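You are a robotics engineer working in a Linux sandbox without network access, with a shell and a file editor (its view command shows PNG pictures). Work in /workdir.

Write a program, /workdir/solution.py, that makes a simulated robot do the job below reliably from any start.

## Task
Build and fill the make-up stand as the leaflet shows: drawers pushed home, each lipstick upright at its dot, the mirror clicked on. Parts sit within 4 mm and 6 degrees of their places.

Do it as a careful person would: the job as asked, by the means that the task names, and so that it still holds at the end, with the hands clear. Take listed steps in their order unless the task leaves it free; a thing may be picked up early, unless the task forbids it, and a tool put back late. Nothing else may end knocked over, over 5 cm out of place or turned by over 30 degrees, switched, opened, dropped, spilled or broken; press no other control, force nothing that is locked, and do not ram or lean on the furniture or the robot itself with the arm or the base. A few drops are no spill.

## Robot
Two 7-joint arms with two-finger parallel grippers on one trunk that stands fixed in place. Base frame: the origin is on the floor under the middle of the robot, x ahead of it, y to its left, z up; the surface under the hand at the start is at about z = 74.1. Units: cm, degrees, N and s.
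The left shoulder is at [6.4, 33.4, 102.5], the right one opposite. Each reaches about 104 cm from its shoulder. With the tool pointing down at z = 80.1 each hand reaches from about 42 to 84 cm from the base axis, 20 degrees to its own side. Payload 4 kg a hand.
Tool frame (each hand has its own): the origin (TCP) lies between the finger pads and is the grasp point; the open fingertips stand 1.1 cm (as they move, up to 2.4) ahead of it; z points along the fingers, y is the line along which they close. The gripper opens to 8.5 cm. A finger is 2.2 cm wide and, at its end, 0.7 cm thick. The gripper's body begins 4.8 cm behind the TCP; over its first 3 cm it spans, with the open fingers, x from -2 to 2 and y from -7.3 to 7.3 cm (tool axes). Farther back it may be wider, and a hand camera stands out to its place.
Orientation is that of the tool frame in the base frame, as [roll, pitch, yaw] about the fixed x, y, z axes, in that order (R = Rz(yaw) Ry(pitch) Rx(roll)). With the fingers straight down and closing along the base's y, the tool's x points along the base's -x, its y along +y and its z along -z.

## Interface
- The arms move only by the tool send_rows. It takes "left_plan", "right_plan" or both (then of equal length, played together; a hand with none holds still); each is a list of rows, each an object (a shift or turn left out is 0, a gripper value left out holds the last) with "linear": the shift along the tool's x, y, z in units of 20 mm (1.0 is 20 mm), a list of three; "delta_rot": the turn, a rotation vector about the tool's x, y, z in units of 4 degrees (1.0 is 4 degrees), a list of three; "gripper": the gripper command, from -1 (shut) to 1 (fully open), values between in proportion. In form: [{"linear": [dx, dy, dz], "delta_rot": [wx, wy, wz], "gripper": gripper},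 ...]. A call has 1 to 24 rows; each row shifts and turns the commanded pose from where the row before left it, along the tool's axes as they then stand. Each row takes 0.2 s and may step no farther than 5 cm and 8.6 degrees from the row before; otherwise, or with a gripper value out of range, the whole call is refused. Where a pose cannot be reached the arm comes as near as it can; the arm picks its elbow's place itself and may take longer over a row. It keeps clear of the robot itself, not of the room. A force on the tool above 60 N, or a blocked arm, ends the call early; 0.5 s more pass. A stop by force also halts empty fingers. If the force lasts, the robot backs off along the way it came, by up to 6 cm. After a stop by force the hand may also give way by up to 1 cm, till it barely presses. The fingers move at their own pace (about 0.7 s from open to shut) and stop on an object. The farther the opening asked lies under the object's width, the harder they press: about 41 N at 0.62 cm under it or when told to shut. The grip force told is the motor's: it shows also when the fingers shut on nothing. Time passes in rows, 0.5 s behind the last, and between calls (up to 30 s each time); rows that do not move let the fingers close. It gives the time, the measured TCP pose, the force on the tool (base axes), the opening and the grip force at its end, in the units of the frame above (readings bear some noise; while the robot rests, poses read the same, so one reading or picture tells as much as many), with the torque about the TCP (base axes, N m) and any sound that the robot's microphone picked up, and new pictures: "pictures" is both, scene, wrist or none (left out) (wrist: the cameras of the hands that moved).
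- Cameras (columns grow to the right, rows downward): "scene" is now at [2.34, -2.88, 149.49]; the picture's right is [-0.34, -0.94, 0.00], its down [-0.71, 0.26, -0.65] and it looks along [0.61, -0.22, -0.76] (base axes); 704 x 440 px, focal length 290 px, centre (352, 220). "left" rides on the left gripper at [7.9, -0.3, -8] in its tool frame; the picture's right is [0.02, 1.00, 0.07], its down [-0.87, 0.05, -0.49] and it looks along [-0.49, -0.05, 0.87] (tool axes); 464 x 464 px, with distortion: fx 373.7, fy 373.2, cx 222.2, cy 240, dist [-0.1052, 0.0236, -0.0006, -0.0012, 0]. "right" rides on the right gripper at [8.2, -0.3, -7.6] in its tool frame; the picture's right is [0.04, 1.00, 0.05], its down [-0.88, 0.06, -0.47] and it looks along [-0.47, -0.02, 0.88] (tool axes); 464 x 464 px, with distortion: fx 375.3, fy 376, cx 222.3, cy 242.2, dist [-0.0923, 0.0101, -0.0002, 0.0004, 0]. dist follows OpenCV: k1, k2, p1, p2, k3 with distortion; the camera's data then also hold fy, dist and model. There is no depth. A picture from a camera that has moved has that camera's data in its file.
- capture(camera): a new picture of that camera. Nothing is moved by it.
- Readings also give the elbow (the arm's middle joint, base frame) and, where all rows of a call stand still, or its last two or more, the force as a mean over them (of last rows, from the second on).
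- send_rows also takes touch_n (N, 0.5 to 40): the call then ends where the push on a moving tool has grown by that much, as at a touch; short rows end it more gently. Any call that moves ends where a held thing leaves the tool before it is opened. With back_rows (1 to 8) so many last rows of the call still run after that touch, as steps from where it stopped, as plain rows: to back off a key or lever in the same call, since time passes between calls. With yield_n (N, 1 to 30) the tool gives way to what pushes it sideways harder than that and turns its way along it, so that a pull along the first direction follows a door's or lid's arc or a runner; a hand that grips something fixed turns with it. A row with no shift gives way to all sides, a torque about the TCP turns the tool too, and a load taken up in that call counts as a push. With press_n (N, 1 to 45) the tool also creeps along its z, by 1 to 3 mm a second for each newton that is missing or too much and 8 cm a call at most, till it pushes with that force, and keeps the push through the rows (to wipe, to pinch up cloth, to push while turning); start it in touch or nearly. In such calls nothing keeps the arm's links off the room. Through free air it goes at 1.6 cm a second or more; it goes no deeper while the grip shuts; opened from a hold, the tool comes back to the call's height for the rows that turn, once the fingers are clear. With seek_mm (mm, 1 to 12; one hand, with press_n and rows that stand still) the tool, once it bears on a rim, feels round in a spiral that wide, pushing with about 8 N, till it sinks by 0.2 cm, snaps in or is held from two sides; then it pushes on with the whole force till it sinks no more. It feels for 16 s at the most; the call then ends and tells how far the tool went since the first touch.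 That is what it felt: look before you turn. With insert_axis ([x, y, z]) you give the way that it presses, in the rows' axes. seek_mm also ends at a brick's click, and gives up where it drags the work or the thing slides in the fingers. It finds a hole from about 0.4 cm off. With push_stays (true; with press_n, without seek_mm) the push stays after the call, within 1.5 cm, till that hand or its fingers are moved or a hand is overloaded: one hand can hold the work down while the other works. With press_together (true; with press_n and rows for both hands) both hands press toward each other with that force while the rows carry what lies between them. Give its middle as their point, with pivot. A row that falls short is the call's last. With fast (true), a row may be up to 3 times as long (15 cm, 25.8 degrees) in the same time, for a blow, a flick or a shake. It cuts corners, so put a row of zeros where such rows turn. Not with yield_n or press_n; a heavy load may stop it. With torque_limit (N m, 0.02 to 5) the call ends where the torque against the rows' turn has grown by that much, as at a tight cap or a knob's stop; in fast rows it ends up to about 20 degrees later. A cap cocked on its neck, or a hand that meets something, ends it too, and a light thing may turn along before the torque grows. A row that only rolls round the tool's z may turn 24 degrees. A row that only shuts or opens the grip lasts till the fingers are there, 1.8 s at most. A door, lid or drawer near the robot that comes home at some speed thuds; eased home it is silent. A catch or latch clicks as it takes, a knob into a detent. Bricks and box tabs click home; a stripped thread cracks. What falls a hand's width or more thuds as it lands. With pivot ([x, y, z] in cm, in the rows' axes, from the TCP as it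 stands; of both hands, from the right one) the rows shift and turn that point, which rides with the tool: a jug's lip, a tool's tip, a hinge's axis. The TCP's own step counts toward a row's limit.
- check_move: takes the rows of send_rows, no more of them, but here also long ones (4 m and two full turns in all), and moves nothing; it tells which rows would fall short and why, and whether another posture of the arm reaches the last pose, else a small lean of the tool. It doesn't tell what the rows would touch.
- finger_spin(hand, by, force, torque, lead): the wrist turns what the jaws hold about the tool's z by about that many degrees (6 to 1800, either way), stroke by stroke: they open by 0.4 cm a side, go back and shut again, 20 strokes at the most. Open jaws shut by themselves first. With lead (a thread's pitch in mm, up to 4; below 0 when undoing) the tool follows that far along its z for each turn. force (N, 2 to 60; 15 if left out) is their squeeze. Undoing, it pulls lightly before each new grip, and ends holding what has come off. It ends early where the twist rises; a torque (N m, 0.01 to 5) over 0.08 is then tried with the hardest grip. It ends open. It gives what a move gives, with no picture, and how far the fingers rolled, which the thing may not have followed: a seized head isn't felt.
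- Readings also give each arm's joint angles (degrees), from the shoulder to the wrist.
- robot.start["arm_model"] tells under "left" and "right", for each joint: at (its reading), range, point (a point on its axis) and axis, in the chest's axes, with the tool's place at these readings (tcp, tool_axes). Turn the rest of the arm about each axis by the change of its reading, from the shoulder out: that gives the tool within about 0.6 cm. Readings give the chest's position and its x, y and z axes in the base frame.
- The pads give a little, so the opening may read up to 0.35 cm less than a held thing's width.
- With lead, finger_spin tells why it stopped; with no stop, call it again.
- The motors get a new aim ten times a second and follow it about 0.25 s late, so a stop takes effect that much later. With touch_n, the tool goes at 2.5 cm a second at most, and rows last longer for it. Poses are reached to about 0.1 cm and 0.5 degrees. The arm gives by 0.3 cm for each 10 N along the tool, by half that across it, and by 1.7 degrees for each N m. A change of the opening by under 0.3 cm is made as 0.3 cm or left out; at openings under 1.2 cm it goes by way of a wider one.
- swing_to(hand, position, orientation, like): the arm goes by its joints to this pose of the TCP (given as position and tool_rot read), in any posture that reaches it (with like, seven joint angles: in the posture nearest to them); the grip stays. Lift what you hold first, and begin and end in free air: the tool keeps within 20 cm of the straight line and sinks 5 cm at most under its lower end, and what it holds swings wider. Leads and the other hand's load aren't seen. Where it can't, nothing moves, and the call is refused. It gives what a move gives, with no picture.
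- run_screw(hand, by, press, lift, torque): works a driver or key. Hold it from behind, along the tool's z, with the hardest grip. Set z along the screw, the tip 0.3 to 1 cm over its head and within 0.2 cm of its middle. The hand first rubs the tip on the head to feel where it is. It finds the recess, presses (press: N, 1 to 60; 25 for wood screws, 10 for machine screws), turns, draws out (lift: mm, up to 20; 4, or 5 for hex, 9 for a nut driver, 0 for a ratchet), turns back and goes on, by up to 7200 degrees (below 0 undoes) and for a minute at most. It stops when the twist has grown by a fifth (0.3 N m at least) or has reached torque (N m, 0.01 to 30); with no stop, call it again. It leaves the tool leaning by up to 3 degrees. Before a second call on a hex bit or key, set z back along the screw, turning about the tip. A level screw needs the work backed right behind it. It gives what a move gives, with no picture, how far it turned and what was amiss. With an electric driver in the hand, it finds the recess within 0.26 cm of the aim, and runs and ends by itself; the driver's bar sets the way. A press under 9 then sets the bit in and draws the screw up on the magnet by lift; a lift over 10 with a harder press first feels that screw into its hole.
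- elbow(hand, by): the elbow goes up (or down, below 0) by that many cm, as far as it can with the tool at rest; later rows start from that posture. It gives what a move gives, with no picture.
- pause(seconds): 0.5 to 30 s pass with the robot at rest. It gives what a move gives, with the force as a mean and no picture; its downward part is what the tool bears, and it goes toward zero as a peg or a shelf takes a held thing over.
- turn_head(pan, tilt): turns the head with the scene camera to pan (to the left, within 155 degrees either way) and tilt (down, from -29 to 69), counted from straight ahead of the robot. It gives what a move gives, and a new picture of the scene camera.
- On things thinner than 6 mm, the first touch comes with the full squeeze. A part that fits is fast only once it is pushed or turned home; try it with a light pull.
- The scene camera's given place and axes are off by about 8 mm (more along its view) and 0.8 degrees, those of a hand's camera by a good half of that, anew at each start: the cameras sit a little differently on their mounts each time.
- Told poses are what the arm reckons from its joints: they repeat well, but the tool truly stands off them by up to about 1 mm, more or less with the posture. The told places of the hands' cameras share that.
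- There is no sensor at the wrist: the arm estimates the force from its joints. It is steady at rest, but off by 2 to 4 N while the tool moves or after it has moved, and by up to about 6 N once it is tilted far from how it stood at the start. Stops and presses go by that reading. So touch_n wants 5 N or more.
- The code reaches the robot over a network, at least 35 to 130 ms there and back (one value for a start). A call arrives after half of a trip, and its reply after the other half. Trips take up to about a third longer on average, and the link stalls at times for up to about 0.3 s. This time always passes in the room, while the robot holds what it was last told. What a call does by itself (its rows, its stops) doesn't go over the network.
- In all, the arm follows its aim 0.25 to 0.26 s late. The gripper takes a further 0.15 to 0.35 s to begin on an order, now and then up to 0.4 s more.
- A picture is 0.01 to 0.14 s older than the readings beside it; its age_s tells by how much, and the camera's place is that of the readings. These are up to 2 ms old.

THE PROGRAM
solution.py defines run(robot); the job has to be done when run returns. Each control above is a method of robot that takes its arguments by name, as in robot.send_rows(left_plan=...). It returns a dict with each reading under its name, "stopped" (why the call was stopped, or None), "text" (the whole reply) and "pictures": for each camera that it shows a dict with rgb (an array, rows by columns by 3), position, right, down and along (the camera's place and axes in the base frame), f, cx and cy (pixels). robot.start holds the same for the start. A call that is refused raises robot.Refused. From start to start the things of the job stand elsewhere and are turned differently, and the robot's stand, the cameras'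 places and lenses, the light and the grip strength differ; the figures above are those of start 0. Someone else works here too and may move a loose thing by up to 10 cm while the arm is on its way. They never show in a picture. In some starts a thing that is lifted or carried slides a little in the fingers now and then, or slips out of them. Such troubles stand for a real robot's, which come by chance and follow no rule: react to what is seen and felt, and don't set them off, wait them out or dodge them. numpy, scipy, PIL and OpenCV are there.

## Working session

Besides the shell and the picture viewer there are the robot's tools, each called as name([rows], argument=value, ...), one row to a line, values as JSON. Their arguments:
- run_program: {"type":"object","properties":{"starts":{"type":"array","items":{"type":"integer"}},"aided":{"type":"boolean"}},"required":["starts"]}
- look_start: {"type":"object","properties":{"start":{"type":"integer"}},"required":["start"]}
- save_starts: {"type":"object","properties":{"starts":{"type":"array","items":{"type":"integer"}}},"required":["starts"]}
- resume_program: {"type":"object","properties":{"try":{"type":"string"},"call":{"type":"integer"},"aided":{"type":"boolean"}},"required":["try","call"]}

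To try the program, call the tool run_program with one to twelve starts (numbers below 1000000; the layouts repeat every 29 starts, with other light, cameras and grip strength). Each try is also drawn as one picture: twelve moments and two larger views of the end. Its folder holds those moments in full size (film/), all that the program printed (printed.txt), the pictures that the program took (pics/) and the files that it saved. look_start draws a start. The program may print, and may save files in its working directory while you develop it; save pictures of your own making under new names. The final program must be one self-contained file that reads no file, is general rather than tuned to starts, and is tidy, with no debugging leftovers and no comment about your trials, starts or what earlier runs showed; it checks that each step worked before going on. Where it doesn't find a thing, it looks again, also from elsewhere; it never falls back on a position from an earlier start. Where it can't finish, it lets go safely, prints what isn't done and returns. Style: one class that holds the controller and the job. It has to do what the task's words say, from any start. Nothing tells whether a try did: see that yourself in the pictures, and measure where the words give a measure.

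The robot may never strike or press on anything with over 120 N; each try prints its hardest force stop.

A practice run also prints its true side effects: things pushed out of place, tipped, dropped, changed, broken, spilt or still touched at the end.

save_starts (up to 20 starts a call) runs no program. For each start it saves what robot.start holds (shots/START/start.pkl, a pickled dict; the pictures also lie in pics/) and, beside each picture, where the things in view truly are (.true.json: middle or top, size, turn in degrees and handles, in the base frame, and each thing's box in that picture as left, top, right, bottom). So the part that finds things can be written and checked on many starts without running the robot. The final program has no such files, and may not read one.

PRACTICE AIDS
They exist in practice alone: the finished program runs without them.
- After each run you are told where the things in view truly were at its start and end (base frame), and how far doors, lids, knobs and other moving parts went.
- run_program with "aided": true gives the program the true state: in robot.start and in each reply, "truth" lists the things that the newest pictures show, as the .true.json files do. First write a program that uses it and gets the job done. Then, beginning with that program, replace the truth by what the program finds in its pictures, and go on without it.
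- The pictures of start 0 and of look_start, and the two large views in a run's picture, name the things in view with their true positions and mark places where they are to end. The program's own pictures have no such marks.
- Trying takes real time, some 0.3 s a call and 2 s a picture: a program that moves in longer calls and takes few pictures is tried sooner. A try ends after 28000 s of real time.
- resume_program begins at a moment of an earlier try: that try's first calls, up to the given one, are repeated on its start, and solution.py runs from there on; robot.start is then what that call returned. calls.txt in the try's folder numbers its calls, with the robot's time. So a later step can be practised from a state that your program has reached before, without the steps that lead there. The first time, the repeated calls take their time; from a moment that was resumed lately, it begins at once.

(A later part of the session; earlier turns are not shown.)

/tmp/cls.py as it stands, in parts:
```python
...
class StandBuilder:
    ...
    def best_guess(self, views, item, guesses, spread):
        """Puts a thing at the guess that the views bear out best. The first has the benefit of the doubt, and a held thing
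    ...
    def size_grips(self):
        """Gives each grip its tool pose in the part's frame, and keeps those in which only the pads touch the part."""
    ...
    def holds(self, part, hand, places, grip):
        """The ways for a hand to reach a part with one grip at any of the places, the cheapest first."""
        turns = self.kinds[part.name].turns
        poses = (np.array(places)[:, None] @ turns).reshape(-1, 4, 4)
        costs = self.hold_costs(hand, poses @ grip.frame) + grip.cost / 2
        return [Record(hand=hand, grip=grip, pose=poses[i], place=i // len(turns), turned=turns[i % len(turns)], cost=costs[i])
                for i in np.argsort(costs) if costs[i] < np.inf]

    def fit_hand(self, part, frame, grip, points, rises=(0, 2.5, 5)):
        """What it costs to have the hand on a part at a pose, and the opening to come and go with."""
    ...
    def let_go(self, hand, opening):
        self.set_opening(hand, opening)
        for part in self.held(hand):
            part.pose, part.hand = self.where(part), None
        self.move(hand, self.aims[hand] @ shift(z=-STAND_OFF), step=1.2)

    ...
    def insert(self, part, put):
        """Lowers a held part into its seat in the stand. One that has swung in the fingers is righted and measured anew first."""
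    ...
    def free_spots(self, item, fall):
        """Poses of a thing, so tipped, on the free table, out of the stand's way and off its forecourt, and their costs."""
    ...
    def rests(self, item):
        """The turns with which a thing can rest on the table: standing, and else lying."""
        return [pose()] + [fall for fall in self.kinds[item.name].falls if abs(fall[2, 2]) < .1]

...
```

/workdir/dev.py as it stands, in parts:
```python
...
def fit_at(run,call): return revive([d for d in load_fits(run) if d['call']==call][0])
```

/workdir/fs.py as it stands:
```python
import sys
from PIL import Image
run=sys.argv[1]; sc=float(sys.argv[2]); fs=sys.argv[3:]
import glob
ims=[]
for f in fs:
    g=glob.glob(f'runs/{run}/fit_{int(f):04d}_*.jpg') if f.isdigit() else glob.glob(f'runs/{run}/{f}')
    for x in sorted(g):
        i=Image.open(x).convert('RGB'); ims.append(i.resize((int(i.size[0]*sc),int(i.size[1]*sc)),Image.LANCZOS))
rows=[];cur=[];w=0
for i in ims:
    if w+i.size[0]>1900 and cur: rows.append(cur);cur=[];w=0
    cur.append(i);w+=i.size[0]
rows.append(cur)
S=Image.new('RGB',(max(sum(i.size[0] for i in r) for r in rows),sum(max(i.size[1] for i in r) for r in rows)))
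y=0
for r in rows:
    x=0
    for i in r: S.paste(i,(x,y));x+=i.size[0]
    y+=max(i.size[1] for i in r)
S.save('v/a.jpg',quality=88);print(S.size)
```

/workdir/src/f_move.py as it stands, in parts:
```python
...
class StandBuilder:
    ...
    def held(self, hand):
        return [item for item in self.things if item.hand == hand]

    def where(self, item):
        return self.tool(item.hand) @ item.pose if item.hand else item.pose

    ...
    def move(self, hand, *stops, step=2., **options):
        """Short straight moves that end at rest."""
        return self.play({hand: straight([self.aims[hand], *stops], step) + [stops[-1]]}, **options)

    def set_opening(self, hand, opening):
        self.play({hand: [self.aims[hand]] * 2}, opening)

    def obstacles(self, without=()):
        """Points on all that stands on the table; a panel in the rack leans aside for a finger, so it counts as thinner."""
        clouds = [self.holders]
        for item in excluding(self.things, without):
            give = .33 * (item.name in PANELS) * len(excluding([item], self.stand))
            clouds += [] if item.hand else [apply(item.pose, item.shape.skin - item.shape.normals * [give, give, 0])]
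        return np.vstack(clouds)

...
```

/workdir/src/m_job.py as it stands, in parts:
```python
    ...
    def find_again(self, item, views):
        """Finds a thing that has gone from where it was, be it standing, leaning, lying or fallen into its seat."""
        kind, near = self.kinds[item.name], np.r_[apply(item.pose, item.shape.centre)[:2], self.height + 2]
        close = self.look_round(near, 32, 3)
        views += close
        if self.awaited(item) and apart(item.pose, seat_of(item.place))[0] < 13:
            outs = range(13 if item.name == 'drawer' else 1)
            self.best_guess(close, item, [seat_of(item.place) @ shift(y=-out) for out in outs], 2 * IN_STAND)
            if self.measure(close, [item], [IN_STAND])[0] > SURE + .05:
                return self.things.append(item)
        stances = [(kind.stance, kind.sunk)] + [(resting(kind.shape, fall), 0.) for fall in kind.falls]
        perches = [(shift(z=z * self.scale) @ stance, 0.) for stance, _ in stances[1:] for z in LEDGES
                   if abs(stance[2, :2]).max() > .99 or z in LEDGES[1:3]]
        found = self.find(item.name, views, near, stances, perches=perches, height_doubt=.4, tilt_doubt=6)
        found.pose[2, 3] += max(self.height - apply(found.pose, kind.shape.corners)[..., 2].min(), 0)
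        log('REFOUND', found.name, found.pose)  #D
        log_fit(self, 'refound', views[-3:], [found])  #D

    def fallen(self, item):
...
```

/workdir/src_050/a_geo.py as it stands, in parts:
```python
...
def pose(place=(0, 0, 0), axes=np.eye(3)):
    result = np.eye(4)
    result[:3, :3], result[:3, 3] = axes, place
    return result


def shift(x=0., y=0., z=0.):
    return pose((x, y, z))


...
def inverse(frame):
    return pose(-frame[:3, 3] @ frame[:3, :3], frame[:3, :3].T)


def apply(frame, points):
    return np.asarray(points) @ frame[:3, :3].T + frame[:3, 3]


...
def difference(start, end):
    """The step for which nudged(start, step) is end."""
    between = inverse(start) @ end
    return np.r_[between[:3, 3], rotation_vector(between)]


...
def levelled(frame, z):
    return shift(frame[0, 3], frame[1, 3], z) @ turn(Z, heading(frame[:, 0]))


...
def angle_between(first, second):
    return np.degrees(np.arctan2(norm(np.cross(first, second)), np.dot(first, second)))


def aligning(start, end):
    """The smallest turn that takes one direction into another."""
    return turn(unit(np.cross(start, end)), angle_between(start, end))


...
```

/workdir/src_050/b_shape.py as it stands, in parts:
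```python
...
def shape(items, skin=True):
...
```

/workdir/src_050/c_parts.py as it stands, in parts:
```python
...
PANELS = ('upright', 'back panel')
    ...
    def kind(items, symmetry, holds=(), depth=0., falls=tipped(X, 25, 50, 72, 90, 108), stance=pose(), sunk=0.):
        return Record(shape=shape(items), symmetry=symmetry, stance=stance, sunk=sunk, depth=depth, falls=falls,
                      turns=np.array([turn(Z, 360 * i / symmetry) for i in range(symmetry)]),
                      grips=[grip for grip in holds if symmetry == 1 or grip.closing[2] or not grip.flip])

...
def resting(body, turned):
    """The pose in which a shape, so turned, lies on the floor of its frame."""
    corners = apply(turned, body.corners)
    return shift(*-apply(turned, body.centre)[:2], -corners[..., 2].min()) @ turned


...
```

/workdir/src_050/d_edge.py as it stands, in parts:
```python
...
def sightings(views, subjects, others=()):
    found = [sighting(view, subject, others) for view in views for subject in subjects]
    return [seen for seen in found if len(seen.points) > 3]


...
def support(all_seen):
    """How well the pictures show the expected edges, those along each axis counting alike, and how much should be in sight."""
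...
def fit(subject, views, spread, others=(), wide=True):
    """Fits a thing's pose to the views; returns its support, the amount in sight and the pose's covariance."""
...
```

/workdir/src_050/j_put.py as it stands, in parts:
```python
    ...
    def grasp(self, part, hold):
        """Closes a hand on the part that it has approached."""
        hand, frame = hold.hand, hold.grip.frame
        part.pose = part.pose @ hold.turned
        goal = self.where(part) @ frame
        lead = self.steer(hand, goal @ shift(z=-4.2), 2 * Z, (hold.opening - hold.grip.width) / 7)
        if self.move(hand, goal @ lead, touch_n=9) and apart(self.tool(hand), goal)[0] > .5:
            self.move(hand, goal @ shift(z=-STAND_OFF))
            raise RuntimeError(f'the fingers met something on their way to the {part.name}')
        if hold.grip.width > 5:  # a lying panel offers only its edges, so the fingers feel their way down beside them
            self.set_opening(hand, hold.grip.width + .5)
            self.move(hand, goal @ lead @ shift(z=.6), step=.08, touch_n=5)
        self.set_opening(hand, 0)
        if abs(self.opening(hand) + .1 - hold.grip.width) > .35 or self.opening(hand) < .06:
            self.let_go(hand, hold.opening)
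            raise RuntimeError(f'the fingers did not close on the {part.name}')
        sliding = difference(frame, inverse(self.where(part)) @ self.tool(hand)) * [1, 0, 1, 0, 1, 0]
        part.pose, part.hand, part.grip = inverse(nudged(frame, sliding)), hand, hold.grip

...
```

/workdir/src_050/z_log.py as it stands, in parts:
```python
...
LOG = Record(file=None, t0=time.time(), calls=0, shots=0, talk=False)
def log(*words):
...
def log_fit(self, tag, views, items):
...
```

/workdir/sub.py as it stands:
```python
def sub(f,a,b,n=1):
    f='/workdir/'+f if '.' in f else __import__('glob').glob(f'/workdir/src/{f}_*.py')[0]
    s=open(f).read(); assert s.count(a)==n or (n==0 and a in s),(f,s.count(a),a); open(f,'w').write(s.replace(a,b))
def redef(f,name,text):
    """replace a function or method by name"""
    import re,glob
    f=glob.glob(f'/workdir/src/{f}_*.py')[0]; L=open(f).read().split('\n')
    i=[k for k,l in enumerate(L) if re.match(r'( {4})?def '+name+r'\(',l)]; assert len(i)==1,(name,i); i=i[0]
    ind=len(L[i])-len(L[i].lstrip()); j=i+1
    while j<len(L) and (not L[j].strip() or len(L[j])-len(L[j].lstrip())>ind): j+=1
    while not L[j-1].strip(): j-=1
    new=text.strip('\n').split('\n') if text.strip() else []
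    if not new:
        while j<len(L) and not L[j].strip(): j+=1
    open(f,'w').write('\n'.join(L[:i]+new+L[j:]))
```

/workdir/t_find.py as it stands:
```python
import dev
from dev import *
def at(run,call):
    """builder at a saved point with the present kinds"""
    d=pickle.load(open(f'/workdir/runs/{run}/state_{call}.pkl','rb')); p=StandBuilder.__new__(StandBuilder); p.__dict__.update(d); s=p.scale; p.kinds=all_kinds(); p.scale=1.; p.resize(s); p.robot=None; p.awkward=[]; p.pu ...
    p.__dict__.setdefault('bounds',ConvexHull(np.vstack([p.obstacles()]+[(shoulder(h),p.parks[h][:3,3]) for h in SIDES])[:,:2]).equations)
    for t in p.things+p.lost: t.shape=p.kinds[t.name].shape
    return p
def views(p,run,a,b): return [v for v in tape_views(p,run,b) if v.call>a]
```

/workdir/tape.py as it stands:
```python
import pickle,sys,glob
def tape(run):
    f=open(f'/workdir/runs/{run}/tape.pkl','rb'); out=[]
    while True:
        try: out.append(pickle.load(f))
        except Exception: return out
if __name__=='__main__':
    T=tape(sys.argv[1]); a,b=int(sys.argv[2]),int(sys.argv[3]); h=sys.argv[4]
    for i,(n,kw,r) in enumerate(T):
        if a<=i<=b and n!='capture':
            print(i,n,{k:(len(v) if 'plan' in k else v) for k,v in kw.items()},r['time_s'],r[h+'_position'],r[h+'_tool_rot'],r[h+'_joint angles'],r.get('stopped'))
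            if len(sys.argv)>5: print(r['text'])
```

```bash
cd /workdir && grep -h -A4 "REFOUND back panel\|REFOUND upright" runs/03[89]*/log.txt runs/04*/log.txt runs/05*/log.txt -H | grep "REFOUND" | cut -c1-130; for r in 038_start35 038_start53 039_start34 039_start60 040_start89 041_start47 045_start52 045_start56 045_start59 046_start59; do echo "== $r"; grep -h "REFOUND\|MISHAP\|CHOSEN \(upright\|back\)" runs/$r/log.txt | cut -c1-120 | head -14; done; sed -n 70,100p dev.py
```

```text
runs/038_start35/log.txt:105 208s REFOUND upright [60.22 50.29 74.04 -0.1 21.1 100.7]
runs/038_start35/log.txt:115 221s REFOUND back panel [54.52 73.12 74.25 85.7 0 7.6]
runs/038_start35/log.txt:270 488s REFOUND upright [60.92 47.99 74.3 1.7 62.6 101]
runs/038_start53/log.txt:256 426s REFOUND back panel [58.39 61.07 73.73 0.2 0 35.3]
runs/038_start53/log.txt:308 488s REFOUND back panel [61.85 44.5 73.6 85.1 0.1 17.1]
runs/038_start53/log.txt:378 567s REFOUND back panel [62.93 42.75 73.59 89.4 0 8.5]
runs/039_start34/log.txt:227 410s REFOUND back panel [63.23 50.64 74.34 -0.7 0 157.3]
runs/039_start60/log.txt:502 771s REFOUND upright [66.8 60.09 74.4 -0.3 0 137.2]
runs/040_start89/log.txt:152 363s REFOUND upright [66.71 60.04 74.37 -0.1 0.1 136.4]
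runs/041_start47/log.txt:158 376s REFOUND upright [62.8 5.59 75.47 -62 88.4 120.5]
runs/041_start47/log.txt:263 641s REFOUND upright [55.57 6.73 75.41 -78.2 78.6 -82.9]
runs/043_start43/log.txt:230 58s REFOUND back panel [70.73 21.14 79.22 89.7 0 38.1]
runs/044_start43/log.txt:229 66s REFOUND back panel [86.41 13.81 73.9 28.9 1.6 83.1]
runs/045_start52/log.txt:234 485s REFOUND upright [88.71 25.26 76.21 89.7 62.3 -102.1]
runs/045_start56/log.txt:233 488s REFOUND back panel [63.63 42.05 75.72 89.5 -0.3 -30.6]
runs/045_start59/log.txt:109 240s REFOUND upright [64.9 33.14 76.38 0.4 38 -83.2]
runs/046_start59/log.txt:505 176s REFOUND upright [69.17 -17.95 75.8 84.2 77.4 179.8]
runs/046_start59/log.txt:515 185s REFOUND upright [58.35 32.43 76.61 89.4 69.2 7]
runs/046_start59/log.txt:590 283s REFOUND upright [59.23 -7.04 75.9 4.7 89.8 161.8]
runs/049_start52/log.txt:291 59s REFOUND upright [88.7 25.35 76.26 89.6 61.4 -102.3]
runs/049_start52/log.txt:363 137s REFOUND upright [88.67 25.38 76.3 87.9 62.2 -103.9]
runs/049_start52/log.txt:425 212s REFOUND upright [88.72 25.36 76.26 88.5 61.3 -103.5]
runs/049_start52/log.txt:494 289s REFOUND upright [88.66 25.39 76.27 87.2 62.5 -104.7]
runs/049_start52/log.txt:553 357s REFOUND upright [88.68 25.38 76.25 89.7 61.5 -102.1]
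runs/049_start52/log.txt:625 436s REFOUND upright [88.68 25.38 76.23 87.1 62.3 -104.8]
runs/051_start110/log.txt:225 558s REFOUND back panel [75.16 41.41 73.68 22.9 0 -4]
runs/052_start110/log.txt:320 58s REFOUND back panel [75.23 41.59 73.98 38 0.1 -2.8]
runs/053_start122/log.txt:237 538s REFOUND back panel [54.55 73.39 74.23 85.5 0 7.8]
runs/053_start122/log.txt:299 615s REFOUND back panel [56.21 64.89 74.6 93 -0.1 -170.7]
runs/053_start122/log.txt:364 698s REFOUND back panel [55.58 68.72 74.24 85.9 0 10.4]
runs/053_start122/log.txt:426 779s REFOUND back panel [56.27 66.1 74.26 86.2 0.1 9.8]
runs/053_start122/log.txt:488 857s REFOUND back panel [57 64.06 74.25 86.2 0.1 12]
runs/053_start122/log.txt:553 937s REFOUND back panel [57.36 62.12 74.25 86.1 -0.1 17.5]
== 038_start35
44 123s CHOSEN upright left [0 0 5.2] 0 1.42 3.20 left [0 0 5.2] 0 1.34 3.20 meet None cost 2.76
56 151s MISHAP the upright has slipped out of the fingers work>advance>carry_out>fetch>lift>check_held
105 208s REFOUND upright [60.22 50.29 74.04 -0.1 21.1 100.7]
115 221s REFOUND back panel [54.52 73.12 74.25 85.7 0 7.6]
115 224s CHOSEN upright left [0 0 6.2] 0 3.15 2.20 left [0 0 6.2] 0 1.33 3.20 meet None cost 4.48
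185 377s CHOSEN upright left [0 0 7.7] 0 41.04 3.20 left [0 0 7.7] 0 15.23 3.20 meet None cost 56.27
215 430s CHOSEN upright left [0 0 6.2] 10 1.90 3.20 left [0 0 6.2] 10 1.04 3.20 meet None cost 2.94
219 433s MISHAP the upright is not where it was work>advance>approach
270 488s REFOUND upright [60.92 47.99 74.3 1.7 62.6 101]
270 489s CHOSEN upright left [0 0 6.95] -10 15.79 1.50 left [0 0 6.95] -10 4.17 3.20 meet None cost 19.96
280 500s MISHAP the fingers met something on their way to the upright work>advance>carry_out>fetch>grasp
316 539s CHOSEN upright left [0 0 7.7] -10 25.75 2.20 left [0 0 7.7] -10 15.69 3.20 meet None cost 41.43
323 549s MISHAP the fingers met something on their way to the upright work>advance>carry_out>fetch>grasp
379 617s MISHAP no hand can bring the upright to its place work>advance>plan_step
== 038_start53
84 187s CHOSEN upright left [0 0 5.2] 0 1.45 2.10 left [0 0 5.2] 0 1.23 3.10 meet None cost 2.68
111 236s CHOSEN upright left [0 0 5.2] 0 1.20 3.10 left [0 0 5.2] 0 0.51 3.10 meet None cost 1.72
138 284s CHOSEN upright left [0 -4.6 5.2] 0 8.81 1.40 left [0 -4.6 5.2] 0 1.72 3.10 meet None cost 10.54
145 292s MISHAP the fingers met something on their way to the upright work>advance>carry_out>fetch>grasp
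178 329s CHOSEN upright left [0 -4.6 5.2] 10 15.77 1.10 left [0 -4.6 5.2] 10 2.81 3.10 meet None cost 18.58
205 367s CHOSEN back panel left [2.5 0 4.4] 0 1.73 3.00 left [2.5 0 4.4] 0 2.47 3.00 meet None cost 4.20
214 377s MISHAP stopped in row 1 (left hand): the held thing left the tool work>advance>carry_out>fetch>lift>log_drop>mo
256 426s REFOUND back panel [58.39 61.07 73.73 0.2 0 35.3]
256 427s CHOSEN back panel left [-5 0 4.4] 0 3.52 3.00 left [-5 0 4.4] 0 3.00 3.00 meet None cost 6.52
268 446s MISHAP stopped in row 10 (left hand): the held thing left the tool work>advance>carry_out>insert>travel>play
308 488s REFOUND back panel [61.85 44.5 73.6 85.1 0.1 17.1]
308 490s CHOSEN back panel left [-8 0 3.27] 15 40.06 8.40 right [-5 0 4.4] -10 2.02 3.00 meet [61.26 1.73 90.99 -52.3 -1
315 499s MISHAP stopped in row 1 (left hand): the held thing left the tool work>advance>carry_out>fetch>grasp>set_openin
366 553s REFOUND drawer [63.69 31.24 73.35 0 0.1 -80.2]
== 039_start34
50 129s CHOSEN upright left [0 0 5.2] 0 1.41 2.20 left [0 0 5.2] 0 0.48 3.20 meet None cost 1.89
109 235s CHOSEN upright left [0 0 5.2] 0 1.87 3.20 left [0 0 5.2] 0 0.50 3.20 meet None cost 2.37
137 287s CHOSEN upright left [0 0 5.2] 0 1.77 2.20 left [0 0 5.2] 0 0.44 3.20 meet None cost 2.21
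168 339s CHOSEN back panel left [5 0 5.5] 0 1.27 3.00 left [5 0 5.5] 0 2.52 3.00 meet None cost 3.80
182 361s MISHAP stopped in row 5 (left hand): the held thing left the tool work>advance>carry_out>insert>travel>cross>pl
227 410s REFOUND back panel [63.23 50.64 74.34 -0.7 0 157.3]
227 411s CHOSEN back panel left [2.5 0 5.5] 0 0.76 3.00 left [2.5 0 5.5] 0 2.34 3.00 meet None cost 3.10
285 499s MISHAP stopped in row 5 (right hand): the arm was blocked work>advance>carry_out>fetch>lift>play
287 501s MISHAP stopped in row 6 (right hand): the arm was blocked take_stock>park_both>park>travel>cross>play
289 505s MISHAP the right arm did not follow its way take_stock>park_both>park>travel>cross
499 862s MISHAP the base has left its place work>advance>push_home>look_over
726 1186s MISHAP the base has left its place work>advance>carry_out>look_over
== 039_start60
112 207s MISHAP the mirror is nowhere to be seen work>survey>find
231 371s MISHAP the mirror is nowhere to be seen work>survey>find
341 524s MISHAP the mirror is nowhere to be seen work>survey>find
389 615s CHOSEN upright left [0 0 5.2] 0 6.15 1.50 left [0 0 5.2] 0 1.28 3.20 meet None cost 7.44
430 691s CHOSEN upright left [0 4.6 5.2] 0 12.69 1.10 left [0 4.6 5.2] 0 2.01 3.20 meet None cost 14.70
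440 703s MISHAP the fingers met something on their way to the upright work>advance>carry_out>fetch>grasp
502 771s REFOUND upright [66.8 60.09 74.4 -0.3 0 137.2]
502 777s CHOSEN upright left [0 4.6 6.2] 0 7.05 1.50 left [0 4.6 6.2] 0 3.07 3.20 meet None cost 10.12
535 826s CHOSEN upright left [0 0 5.2] 0 0.26 3.20 left [0 0 5.2] 0 0.24 3.20 meet None cost 0.50
567 869s CHOSEN back panel left [2.5 0 5.5] 0 0.59 3.00 left [2.5 0 5.5] 0 2.77 3.00 meet None cost 3.36
609 935s MISHAP the fingers met something on their way to the deck work>advance>carry_out>fetch>grasp
666 1006s REFOUND deck [88.49 -13.65 74.14 0 0.1 -179.1]
== 040_start89
49 210s CHOSEN upright left [0 2 5.2] 0 9.61 1.50 left [0 2 5.2] 0 1.45 3.20 meet None cost 11.07
92 297s CHOSEN upright left [0 4.6 5.2] 0 12.01 1.10 left [0 4.6 5.2] 0 1.53 3.20 meet None cost 13.54
102 310s MISHAP the fingers met something on their way to the upright work>advance>carry_out>fetch>grasp
152 363s REFOUND upright [66.71 60.04 74.37 -0.1 0.1 136.4]
152 369s CHOSEN upright left [0 4.6 6.2] 0 7.98 1.50 left [0 4.6 6.2] 0 4.10 3.20 meet None cost 12.08
181 420s CHOSEN upright left [0 0 5.2] 0 0.49 3.20 left [0 0 5.2] 0 0.67 3.20 meet None cost 1.16
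206 458s CHOSEN back panel left [5 0 5.5] 0 1.23 3.00 left [5 0 5.5] 0 2.23 3.00 meet None cost 3.46
== 041_start47
51 168s CHOSEN upright left [0 0 5.2] 0 1.14 3.20 left [0 0 5.2] 0 1.30 3.20 meet None cost 2.44
95 280s CHOSEN upright left [0 0 5.2] 10 5.97 1.50 left [0 0 5.2] 10 0.42 3.20 meet None cost 6.39
112 319s MISHAP stopped in row 5 (left hand): the held thing left the tool work>advance>carry_out>insert>poise>travel>cr
158 376s REFOUND upright [62.8 5.59 75.47 -62 88.4 120.5]
158 377s CHOSEN upright left [0 0 5.2] 0 0.24 3.20 left [0 0 5.2] 0 0.59 3.20 meet None cost 0.83
215 571s MISHAP the upright does not go in work>advance>carry_out>insert
263 641s REFOUND upright [55.57 6.73 75.41 -78.2 78.6 -82.9]
312 862s MISHAP the upright does not go in work>advance>carry_out>insert
377 996s CHOSEN upright right [0 -4.2 3.7] 105 10.34 8.00 left [0 2 5.2] -30 3.67 3.20 meet [68.36 1.3 94.58 89.4 -9.9 -
430 1073s CHOSEN back panel left [-5 0 5.5] 20 2.87 3.00 left [-5 0 5.5] 20 3.15 3.00 meet None cost 6.02
827 1743s MISHAP the powder brush is not where it was work>advance>approach
== 045_start52
51 182s CHOSEN upright left [0 0 5.2] -10 1.62 2.10 left [0 0 5.2] -10 1.11 3.10 meet None cost 2.73
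65 222s MISHAP the left arm did not follow its way work>advance>carry_out>fetch>lift>log_drop>travel>cross
146 369s CHOSEN upright left [0 0 5.2] 0 5.10 3.10 left [0 0 5.2] 0 0.36 3.10 meet None cost 5.45
175 414s CHOSEN upright left [0 0 5.2] 20 7.17 1.40 left [0 0 5.2] 20 2.08 3.10 meet None cost 9.25
189 435s MISHAP stopped in row 8 (left hand): the held thing left the tool work>advance>carry_out>insert>poise>travel>cr
234 485s REFOUND upright [88.71 25.26 76.21 89.7 62.3 -102.1]
234 491s MISHAP no hand can put the upright aside work>advance>plan_step>plan_aside
271 535s MISHAP no hand can bring the upright to its place work>advance>plan_step
312 580s MISHAP no hand can bring the upright to its place work>advance>plan_step
== 045_start56
54 183s CHOSEN upright left [0 0 5.2] -10 1.38 2.20 left [0 0 5.2] -10 0.49 3.20 meet None cost 1.87
109 325s CHOSEN upright left [0 0 5.2] 0 3.34 2.20 left [0 0 5.2] 0 0.17 3.20 meet None cost 3.51
142 377s CHOSEN upright left [0 0 5.2] 0 2.15 3.20 left [0 0 5.2] 0 0.66 3.20 meet None cost 2.81
171 421s CHOSEN back panel left [-2.5 0 5.5] 0 2.40 3.00 left [-2.5 0 5.5] 0 2.55 3.00 meet None cost 4.95
183 438s MISHAP the back panel has slipped out of the fingers work>advance>carry_out>fetch>lift>check_held
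233 488s REFOUND back panel [63.63 42.05 75.72 89.5 -0.3 -30.6]
233 491s CHOSEN back panel left [4 0 3.27] 15 14.09 8.50 right [-5 0 4.4] 0 1.75 3.00 meet [64.26 0.81 89.23 -19.8 2.6 1
435 804s MISHAP the drawer is not home work>advance>push_home
764 1322s MISHAP the post has slipped out of the fingers work>advance>carry_out>fetch>lift>check_held
816 1373s REFOUND post [56.99 -19.65 73.6 89.8 1.7 121.2]
== 045_start59
44 149s CHOSEN upright left [0 0 5.2] -10 1.73 3.20 left [0 0 5.2] -10 1.10 3.20 meet None cost 2.82
57 180s MISHAP the upright has slipped out of the fingers work>advance>carry_out>fetch>lift>check_held
109 240s REFOUND upright [64.9 33.14 76.38 0.4 38 -83.2]
109 247s CHOSEN upright left [0 0 6.2] -10 2.62 2.20 left [0 0 6.2] -10 1.42 3.20 meet None cost 4.03
155 327s MISHAP the fingers did not close on the drawer work>advance>carry_out>fetch>grasp
213 382s REFOUND drawer [52.41 -5.33 74.17 0.1 0 -50.1]
243 433s MISHAP the left arm did not follow its way work>advance>approach>poise>travel>cross>park>travel>cross
351 591s MISHAP no hand can put the upright aside work>advance>plan_step>plan_aside
391 652s MISHAP no hand can put the upright aside work>advance>plan_step>plan_aside
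== 046_start59
351 1s MISHAP resumed first
391 50s MISHAP no hand can put the upright aside work>adv>advance>plan_step>plan_aside
438 105s CHOSEN upright left [0 -4.6 6.2] -10 2.94 3.20 left [0 -4.6 6.2] -10 2.62 3.20 meet None cost 5.57
453 131s MISHAP stopped in row 6 (left hand): the held thing left the tool work>adv>advance>carry_out>insert>poise>trave
505 176s REFOUND upright [69.17 -17.95 75.8 84.2 77.4 179.8]
515 185s REFOUND upright [58.35 32.43 76.61 89.4 69.2 7]
515 189s CHOSEN upright right [0 -4.2 3.7] 90 8.63 8.10 left [0 0 5.2] 10 4.01 3.20 meet [67.14 -2.41 91.07 9.4 -47.8 -8
548 234s MISHAP stopped in row 7 (left hand): the held thing left the tool work>adv>advance>carry_out>insert>poise>trave
590 283s REFOUND upright [59.23 -7.04 75.9 4.7 89.8 161.8]
590 288s CHOSEN upright left [0 4.2 3.7] -90 21.27 8.10 right [0 0 5.2] -10 1.67 3.20 meet [54.77 0.88 89.38 12.9 18.2 -
604 316s MISHAP stopped in row 7 (left hand): the held thing left the tool work>adv>advance>carry_out>fetch>lift>play
649 366s MISHAP the upright is not where it was work>adv>advance>carry_out>fetch>approach
    d=pickle.load(open(f,'rb')); p=StandBuilder.__new__(StandBuilder); p.__dict__.update(d); s=p.scale; p.kinds=all_kinds(); p.scale=1.; p.resize(s)
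    p.things=[t for t in p.things if t]
    for t in p.things: t.shape=p.kinds[t.name].shape
    p.holders=p.holders[KDTree([item.pose[:2, 3] for item in p.things if p.kinds[item.name].stance[2, 3]]).query(p.holders[:,:2])[0] < 6]
    p.stand=[]; p.pushes=[]; p.awkward=[]; p.way=p.plan=None; p.lost=[]; p.heard=''; p.dots_read=False
    for t in p.things: t.stays=False; t.place=None
    if 'margins' not in d:
        patch=cv2.fillConvexPoly(0*p.table,cv2.convexHull(np.int32(cells_of(p.obstacles(p.loose('leaflet')))).T[:,::-1].copy()),1); p.margins=CELL*cv2.distanceTransform(patch|p.table&cv2.dilate(patch,np.ones((70,70))),cv2.DIST_L2,3)
    p.size_grips(); p.stand=[p.base]; p.places=[]; p.lay_out_places(); p.settled=False; return p
def draw_plan(p,way=(),k=3.2):
    im=np.zeros((int(75*k),int(150*k),3),np.uint8); px=lambda P:np.int32(np.c_[(80-P[:,1])*k,(105-P[:,0])*k])
    for u in px(GRID_ORIGIN+CELL*np.argwhere(p.margins>0)): cv2.circle(im,tuple(u.tolist()),1,(60,60,60),-1)
    for t,P in p.floor_plan():
        for u in px(P): cv2.circle(im,tuple(u.tolist()),1,(0,0,255) if not t else (255,150,255) if p.movable(t) else (0,200,200),-1)
    for F,col in zip([p.base.pose]+list(way[-1:]),((255,255,255),(0,255,0))):
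        for A in (FOOTPRINT,FORECOURT): cv2.polylines(im,[px(apply(F,np.array([(A[0,i],A[1,j],0) for i,j in ((0,0),(0,1),(1,1),(1,0))])*p.scale))],True,col,2 if A is FOOTPRINT else 1)
    for h in SIDES: cv2.circle(im,tuple(px(shoulder(h)[None])[0].tolist()),int(70*k),(255,120,0))
    return im
def load_fits(run):
    out=[]
    with open(glob.glob(f'/workdir/runs/{run.rstrip("/")}/fits.pkl')[0],'rb') as f:
        while True:
            try: out.append(pickle.load(f))
            except EOFError: return out
_K={}
def revive(d):
    """(builder-like record, views, items) of a saved fit, with the present shapes"""
    if d['scale'] not in _K:
        _K[d['scale']]=all_kinds()
        for n,k in _K[d['scale']].items(): rescale(k.shape,1 if n=='leaflet' else d['scale'])
    p=StandBuilder.__new__(StandBuilder); p.kinds=_K[d['scale']]; p.scale=d['scale']; p.height=d['height']; p.things=[]
```

```bash
cd /workdir && python fs.py 053_start122 0.55 49 101 132 179 242 304; grep -h "CHOSEN" runs/053_start122/log.txt | head -4 | cut -c1-150; grep -l "white back\|back panel" runs/0[345]*_start{6,35,64,93}/log.txt; for r in runs/0[345]*_start{6,35,64,93}; do echo $r; grep -h "MISHAP" $r/log.txt | head -3 | cut -c1-100; done 2>/dev/null
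```

```text
(2041, 1530)
45 206s CHOSEN upright left [0 0 5.2] 0 0.95 3.20 left [0 0 5.2] 0 1.03 3.20 meet None cost 1.98
96 333s CHOSEN upright left [0 0 5.2] 10 2.06 3.20 left [0 0 5.2] 10 0.48 3.20 meet None cost 2.54
126 389s CHOSEN upright left [0 0 5.2] 10 1.75 3.20 left [0 0 5.2] 10 0.48 3.20 meet None cost 2.23
155 439s CHOSEN back panel left [2.5 0 5.5] 0 1.21 3.00 left [2.5 0 5.5] 0 2.77 3.00 meet None cost 3.97
runs/030_start6/log.txt
runs/032_start6/log.txt
runs/038_start35/log.txt
runs/030_start6
179 490s MISHAP the deck does not sit right work>advance>carry_out
229 551s MISHAP True is not in list take_stock>find_again>measure>log_fit
269 596s MISHAP True is not in list take_stock>find_again>measure>log_fit
runs/032_start6
143 329s MISHAP the back panel is not where it was work>advance>approach
188 388s MISHAP no hand can bring the back panel to its place work>advance>plan_step
220 429s MISHAP no hand can bring the back panel to its place work>advance>plan_step
runs/038_start35
56 151s MISHAP the upright has slipped out of the fingers work>advance>carry_out>fetch>lift>check_he
219 433s MISHAP the upright is not where it was work>advance>approach
280 500s MISHAP the fingers met something on their way to the upright work>advance>carry_out>fetch>g
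runs/0[345]*_start64
runs/0[345]*_start93grep: runs/0[345]*_start64/log.txt: No such file or directory
grep: runs/0[345]*_start93/log.txt: No such file or directory
```

View /workdir/v/a.jpg

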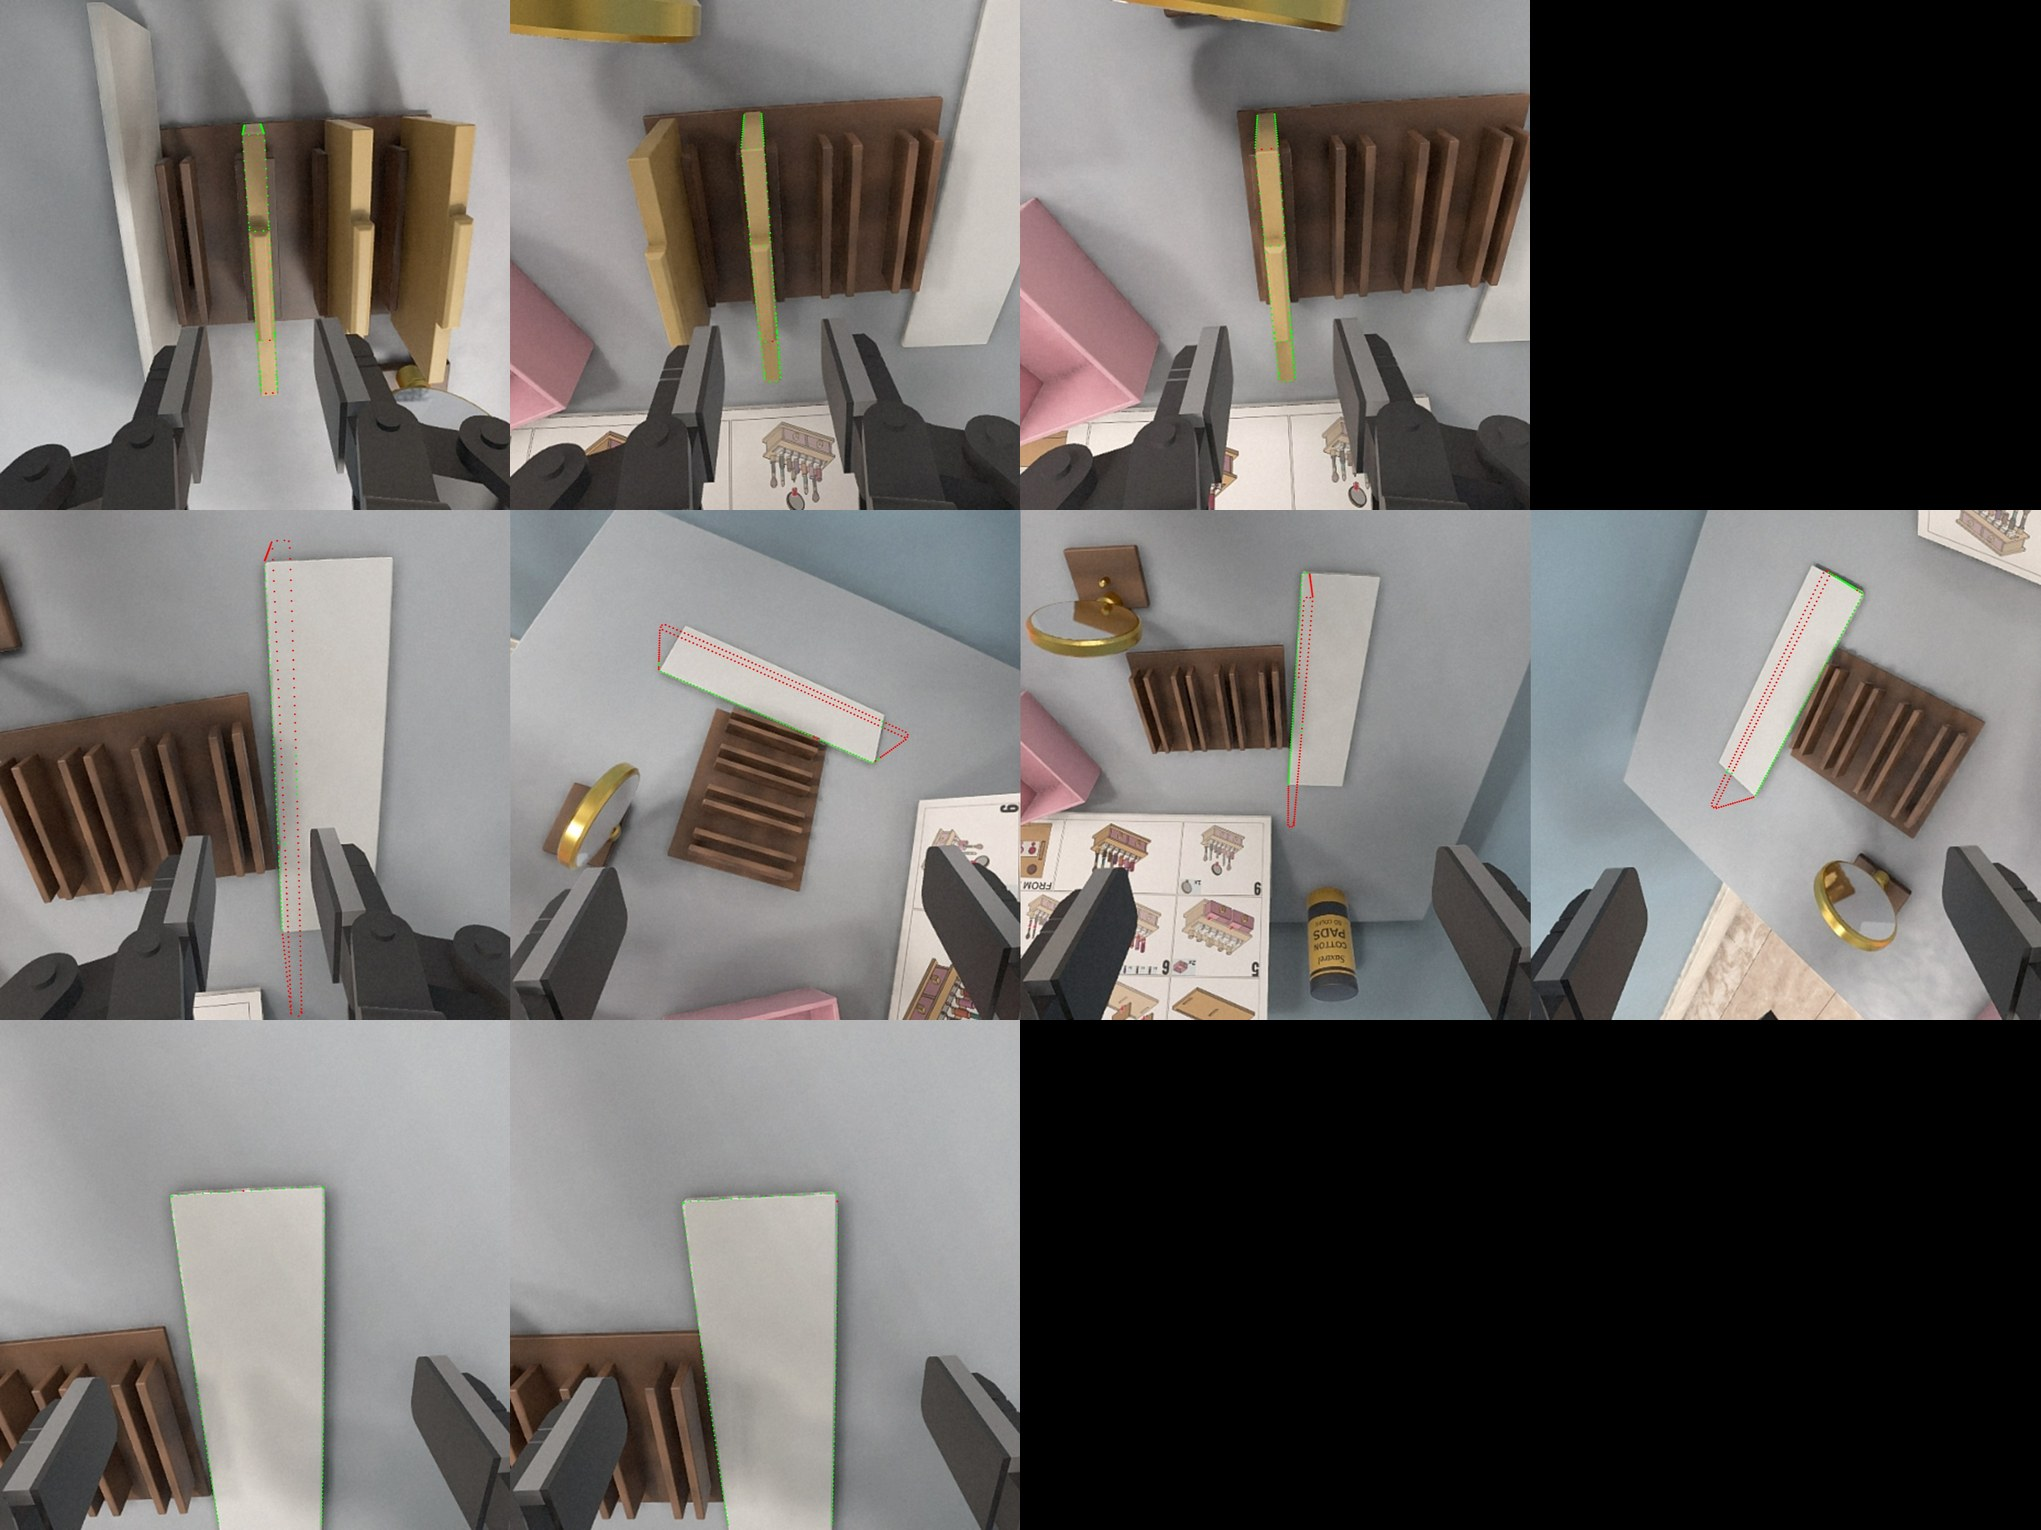

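```bash
cd /workdir && cat > t_flat.py <<'E'
from t_find import *
LOG.file=open('/dev/null','w'); dev.log_fit=lambda *a:None
for run,calls in [('053_start122',(237,299,364,426,488,553)),('041_start47',(158,263)),('045_start56',(233,)),('038_start53',(308,378)),('038_start35',(115,)),('046_start59',(505,590))]:
  for call in calls:
    try: p,V,items=fit_at(run,call)
    except Exception as e: print(run,call,'ERR',e); continue
    d=items[0]; b=d.pose
    s0=support(sightings(V,[d],p.things))
    up=b[:3,np.argmax(abs(b[2,:3]))]; up=up*np.sign(up[2])
    flat=shift(*apply(b,d.shape.centre)[:2],p.height)@resting(d.shape,aligning(up,Z)@pose(axes=b[:3,:3]))
    zs=apply(b,d.shape.corners)[...,2]-p.height
    d.pose=flat; u=abs(flat[2,:3])
    r=fit(d,V,np.r_[.3-.28*u,.1+2*u],p.things)
    print(run,call,d.name,'tilt',round(angle_between(up,Z),1),'z',zs.min().round(2),zs.max().round(2),np.round(s0,2),'flat',round(r.support,2),round(r.amount),difference(flat,d.pose))
E
timeout 550 python t_flat.py 2>&1 | tail -20
```

```text
053_start122 237 back panel tilt 4.5 z 0.0 1.1 [  0.69 486.23] flat 0.75 482 [ 0.02  0.04  0.1   0.08  0.03 -0.02]
053_start122 299 back panel tilt 3.0 z 0.0 0.98 [  0.71 494.11] flat 0.77 455 [-0.01  0.01 -0.08 -0.04 -0.04  0.06]
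053_start122 364 back panel tilt 4.1 z 0.0 1.07 [  0.61 473.95] flat 0.71 444 [ 0.02 -0.02  0.18  0.14 -0.36 -0.11]
053_start122 426 back panel tilt 3.8 z 0.0 1.07 [  0.54 472.39] flat 0.71 443 [-0.01 -0.04  0.11  0.07 -0.04 -0.07]
053_start122 488 back panel tilt 3.8 z 0.0 1.05 [  0.61 508.19] flat 0.7 458 [ 0.01 -0.02  0.11  0.01  0.05 -0.04]
053_start122 553 back panel tilt 3.9 z 0.0 1.06 [  0.57 480.83] flat 0.66 457 [ 0.02 -0.05  0.12  0.    0.19 -0.01]
041_start47 158 upright tilt 4.1 z 0.83 8.16 [  0.21 230.66] flat 0.27 171 [-0.04 -0.11  0.    0.   -0.01  0.47]
041_start47 263 upright tilt 11.4 z 0.03 3.27 [  0.72 352.03] flat 0.59 170 [-0.01 -0.13  0.46 -0.48 -0.    0.01]
045_start56 233 back panel tilt 0.6 z 2.36 3.11 [  0.84 515.75] flat 0.27 484 [-0.51  0.01 -0.6  -0.02 -0.64  0.01]
038_start53 308 back panel tilt 4.9 z 0.0 1.1 [  0.61 329.9 ] flat 0.79 318 [-0.01  0.02  0.07  0.02 -0.02 -0.06]
038_start53 378 back panel tilt 0.6 z 0.0 0.63 [  0.68 442.91] flat 0.7 441 [-0.   -0.03  0.05  0.04  0.02  0.05]
038_start35 115 back panel tilt 4.3 z 0.0 1.09 [  0.57 496.48] flat 0.66 495 [0.01 0.02 0.15 0.13 0.08 0.06]
046_start59 505 upright tilt 8.3 z 0.76 8.19 [  0.19 285.67] flat 0.14 224 [ 0.9   0.04  0.   -0.01  0.01 -0.54]
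046_start59 590 upright tilt 3.7 z 0.38 7.57 [  0.17 221.43] flat 0.12 208 [ 0.53 -0.04 -0.   -0.    0.01 -0.54]
```

```bash
cd /workdir && cat > e8.py <<'E'
import sys; sys.path.insert(0,'/workdir')
from sub import *
sub('m',"""        log('REFOUND', found.name, found.pose)  #D
        log_fit(self, 'refound', views[-3:], [found])  #D
""","""        if item.name in PANELS and apply(found.pose, kind.shape.corners)[..., 2].max() < self.height + 1.8:
            self.flatten(found, views)
        log('REFOUND', found.name, found.pose)  #D
        log_fit(self, 'refound', views[-3:], [found])  #D

    def flatten(self, panel, views):
        \"\"\"Takes a lying panel for flat on the table unless the views speak against that; its two faces are easily mixed up.\"\"\"
        axes = panel.pose[:3, :3]
        level = resting(panel.shape, aligning(axes @ np.round(axes[2]), Z) @ pose(axes=axes))
        flat, upward = shift(*apply(panel.pose, panel.shape.centre)[:2], self.height) @ level, abs(level[2, :3])
        self.best_guess(views, panel, [flat, panel.pose], np.r_[.3 - .28 * upward, .1 + 2 * upward])
""")
sub('j',"""        if hold.grip.width > 5:  # a lying panel offers only its edges, so the fingers feel their way down beside them
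            self.set_opening(hand, hold.grip.width + .5)
            self.move(hand, goal @ lead @ shift(z=.6), step=.08, touch_n=5)
        self.set_opening(hand, 0)
        if abs(self.opening(hand) + .1 - hold.grip.width) > .35 or self.opening(hand) < .06:
            self.let_go(hand, hold.opening)
            raise RuntimeError(f'the fingers did not close on the {part.name}')
""","""        if width > 5:  # a lying panel offers only its edges, so the fingers feel their way down beside them
            self.set_opening(hand, width + .5)
            self.move(hand, goal @ lead @ shift(z=.6), step=.08, touch_n=5)
        for opening in (width - 1, 0) if width > 5 else (0,):
            self.set_opening(hand, opening)
            if abs(self.opening(hand) + .1 - width) > .35 or self.opening(hand) < .06:
                self.let_go(hand, hold.opening)
                raise RuntimeError(f'the fingers did not close on the {part.name}')
""")
sub('j',"hand, frame = hold.hand, hold.grip.frame\n","hand, frame, width = hold.hand, hold.grip.frame, hold.grip.width\n")
sub('j',"(hold.opening - hold.grip.width) / 7","(hold.opening - width) / 7")
E
python e8.py; ls runs/053_start122/*.pkl | tr '\n' ' '; ls runs/053_start119/*.pkl | tr '\n' ' '; echo /workdir/runs/053_start122/state_179.pkl > resume.txt; python build.py recover
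cat > t_lay.py <<'E'
from t_find import *
import time
p=at('053_start119',643); p.size_grips()
it=(p.held('left')+p.held('right'))[0]
print(it.name,it.hand,difference(inverse(it.grip.frame),it.pose), difference(it.grip.frame,inverse(it.pose)))
for fall in p.rests(it) + [inverse(levelled(p.where(it), 0)) @ p.where(it)]:
    t=time.time(); spots,costs=p.free_spots(it,fall); print(len(spots),time.time()-t,[s[:3,3].round() for s in spots[:10]],np.round(costs[:10]))
    grip = Record(**{**vars(it.grip), 'frame': inverse(it.pose)})
    hs=p.holds(it,it.hand,spots,grip); print(len(hs),[(round(h.cost),round(costs[h.place]),p.fit_hand(it,h.pose,grip,p.obstacles())) for h in hs[:6]])
E
timeout 500 python t_lay.py 2>&1 | tail -20
```

```text
runs/053_start122/fits.pkl runs/053_start122/state_126.pkl runs/053_start122/state_155.pkl runs/053_start122/state_179.pkl runs/053_start122/state_237.pkl runs/053_start122/state_247.pkl runs/053_start122/state_299.pkl runs/053_start122/state_311.pkl runs/053_start122/state_364.pkl runs/053_start122/state_376.pkl runs/053_start122/state_426.pkl runs/053_start122/state_436.pkl runs/053_start122/state_45.pkl runs/053_start122/state_488.pkl runs/053_start122/state_498.pkl runs/053_start122/state_553.pkl runs/053_start122/state_564.pkl runs/053_start122/state_76.pkl runs/053_start122/state_96.pkl runs/053_start122/tape.pkl runs/053_start122/world.pkl runs/053_start119/fits.pkl runs/053_start119/state_124.pkl runs/053_start119/state_140.pkl runs/053_start119/state_167.pkl runs/053_start119/state_203.pkl runs/053_start119/state_231.pkl runs/053_start119/state_272.pkl runs/053_start119/state_304.pkl runs/053_start119/state_386.pkl runs/053_start119/state_444.pkl runs/053_start119/state_48.pkl runs/053_start119/state_501.pkl runs/053_start119/state_550.pkl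 runs/053_start119/state_607.pkl runs/053_start119/state_643.pkl runs/053_start119/state_690.pkl runs/053_start119/state_742.pkl runs/053_start119/state_76.pkl runs/053_start119/state_782.pkl runs/053_start119/state_99.pkl runs/053_start119/tape.pkl runs/053_start119/world.pkl 2536 lines
deck right [ 6.21 -0.01 -1.91  0.06 11.4  -0.08] [  7.1    0.    -0.05   0.06 -11.4   -0.08]
60 1.6630702018737793 [array([ 76., -24.,  74.]), array([ 76., -22.,  74.]), array([ 76., -28.,  74.]), array([ 76., -20.,  74.]), array([ 78., -26.,  74.]), array([ 78., -22.,  74.]), array([ 76., -18.,  74.]), array([ 78., -32.,  74.]), array([ 76., -14.,  74.]), array([ 76., -12.,  74.])] [19. 19. 19. 20. 20. 20. 20. 20. 20. 21.]
24 [(9, 30, (inf, np.float64(6.4))), (9, 31, (inf, np.float64(6.4))), (10, 28, (inf, np.float64(6.4))), (10, 30, (inf, np.float64(6.4))), (10, 26, (inf, np.float64(6.4))), (10, 25, (inf, np.float64(6.4)))]
60 1.6305055618286133 [array([ 76., -24.,  77.]), array([ 76., -24.,  77.]), array([ 76., -22.,  77.]), array([ 76., -28.,  77.]), array([ 78., -24.,  77.]), array([ 78., -26.,  77.]), array([ 78., -22.,  77.]), array([ 78., -30.,  77.]), array([ 76., -32.,  77.]), array([ 78., -34.,  77.])] [19. 19. 19. 19. 20. 20. 20. 20. 20. 21.]
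18 [(9, 28, (inf, np.float64(6.4))), (10, 29, (inf, np.float64(6.4))), (10, 27, (inf, np.float64(6.4))), (10, 26, (inf, np.float64(6.4))), (12, 28, (inf, np.float64(6.4))), (12, 24, (inf, np.float64(6.4)))]
```

resume_program(try="053_start122", call=179)

```text
start 122: the program ran to its end; ended at 499 s after 117 calls; force stops 0; side effects: none; picture: runs/054_start122/film.png
truly, at the start (base frame, cm): make-up stand base middle [70.1, 14.7, 74.7], turned 104.0 degrees; upright panel middle [57.5, 60.6, 78.1], turned 100.0 degrees; upright panel middle [58.1, 56.7, 78.1], turned 100.0 degrees; upright panel middle [58.8, 52.8, 78.1], turned -80.0 degrees; white back panel middle [55.2, 65.7, 77.7], turned -172.0 degrees; pink drawer middle [48.6, 30.5, 76.7], turned -77.0 degrees; pink drawer middle [66.5, 38.1, 76.7], turned -56.0 degrees; top deck middle [88.4, -17.0, 75.8], turned 153.0 degrees; ruby lipstick middle [65.1, -27.2, 77.6], turned 71.0 degrees; rose lipstick middle [63.7, -17.6, 77.6], turned 42.0 degrees; coral lipstick middle [75.0, -1.9, 77.6], turned -17.0 degrees; plum lipstick middle [69.2, -4.6, 77.6], turned -105.0 degrees; cocoa lipstick middle [60.3, -0.4, 77.6], turned 167.0 degrees; onyx lipstick middle [65.0, -9.6, 77.6], turned -68.0 degrees; black powder brush middle [54.1, -3.5, 81.1], turned -117.0 degrees; teal shadow brush middle [55.3, -7.8, 80.3], turned -36.0 degrees
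truly, at the end (base frame, cm): make-up stand base middle [61.3, 11.6, 74.7], turned -167.0 degrees; upright panel middle [49.9, 8.8, 78.3], turned -166.0 degrees; upright panel middle [61.3, 11.5, 78.3], turned 13.0 degrees; upright panel middle [72.7, 14.2, 78.3], turned -166.0 degrees; white back panel middle [62.7, 5.2, 77.8], turned 13.0 degrees; pink drawer middle [48.6, 30.5, 76.7], turned -77.0 degrees; pink drawer middle [66.5, 38.1, 76.7], turned -56.0 degrees; top deck middle [88.4, -17.0, 75.8], turned 153.0 degrees; ruby lipstick middle [65.1, -27.2, 77.6], turned 71.0 degrees; rose lipstick middle [63.7, -17.6, 77.6], turned 42.0 degrees; coral lipstick middle [75.0, -1.9, 77.6], turned -17.0 degrees; plum lipstick middle [69.2, -4.6, 77.6], turned -105.0 degrees; cocoa lipstick middle [60.3, -0.4, 77.6], turned 167.0 degrees; onyx lipstick middle [65.0, -9.6, 77.6], turned -68.0 degrees; black powder brush middle [54.1, -3.5, 81.1], turned -117.0 degrees; teal shadow brush middle [55.3, -7.8, 80.3], turned -36.0 degrees
Mishap: resumed.
elf.stand) > n: raise EOFError('recovered')
                            ^^^^^^^^^^^^^^^^^^^^^^^^^^^
EOFError: recovered

calls 296 real 137
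```

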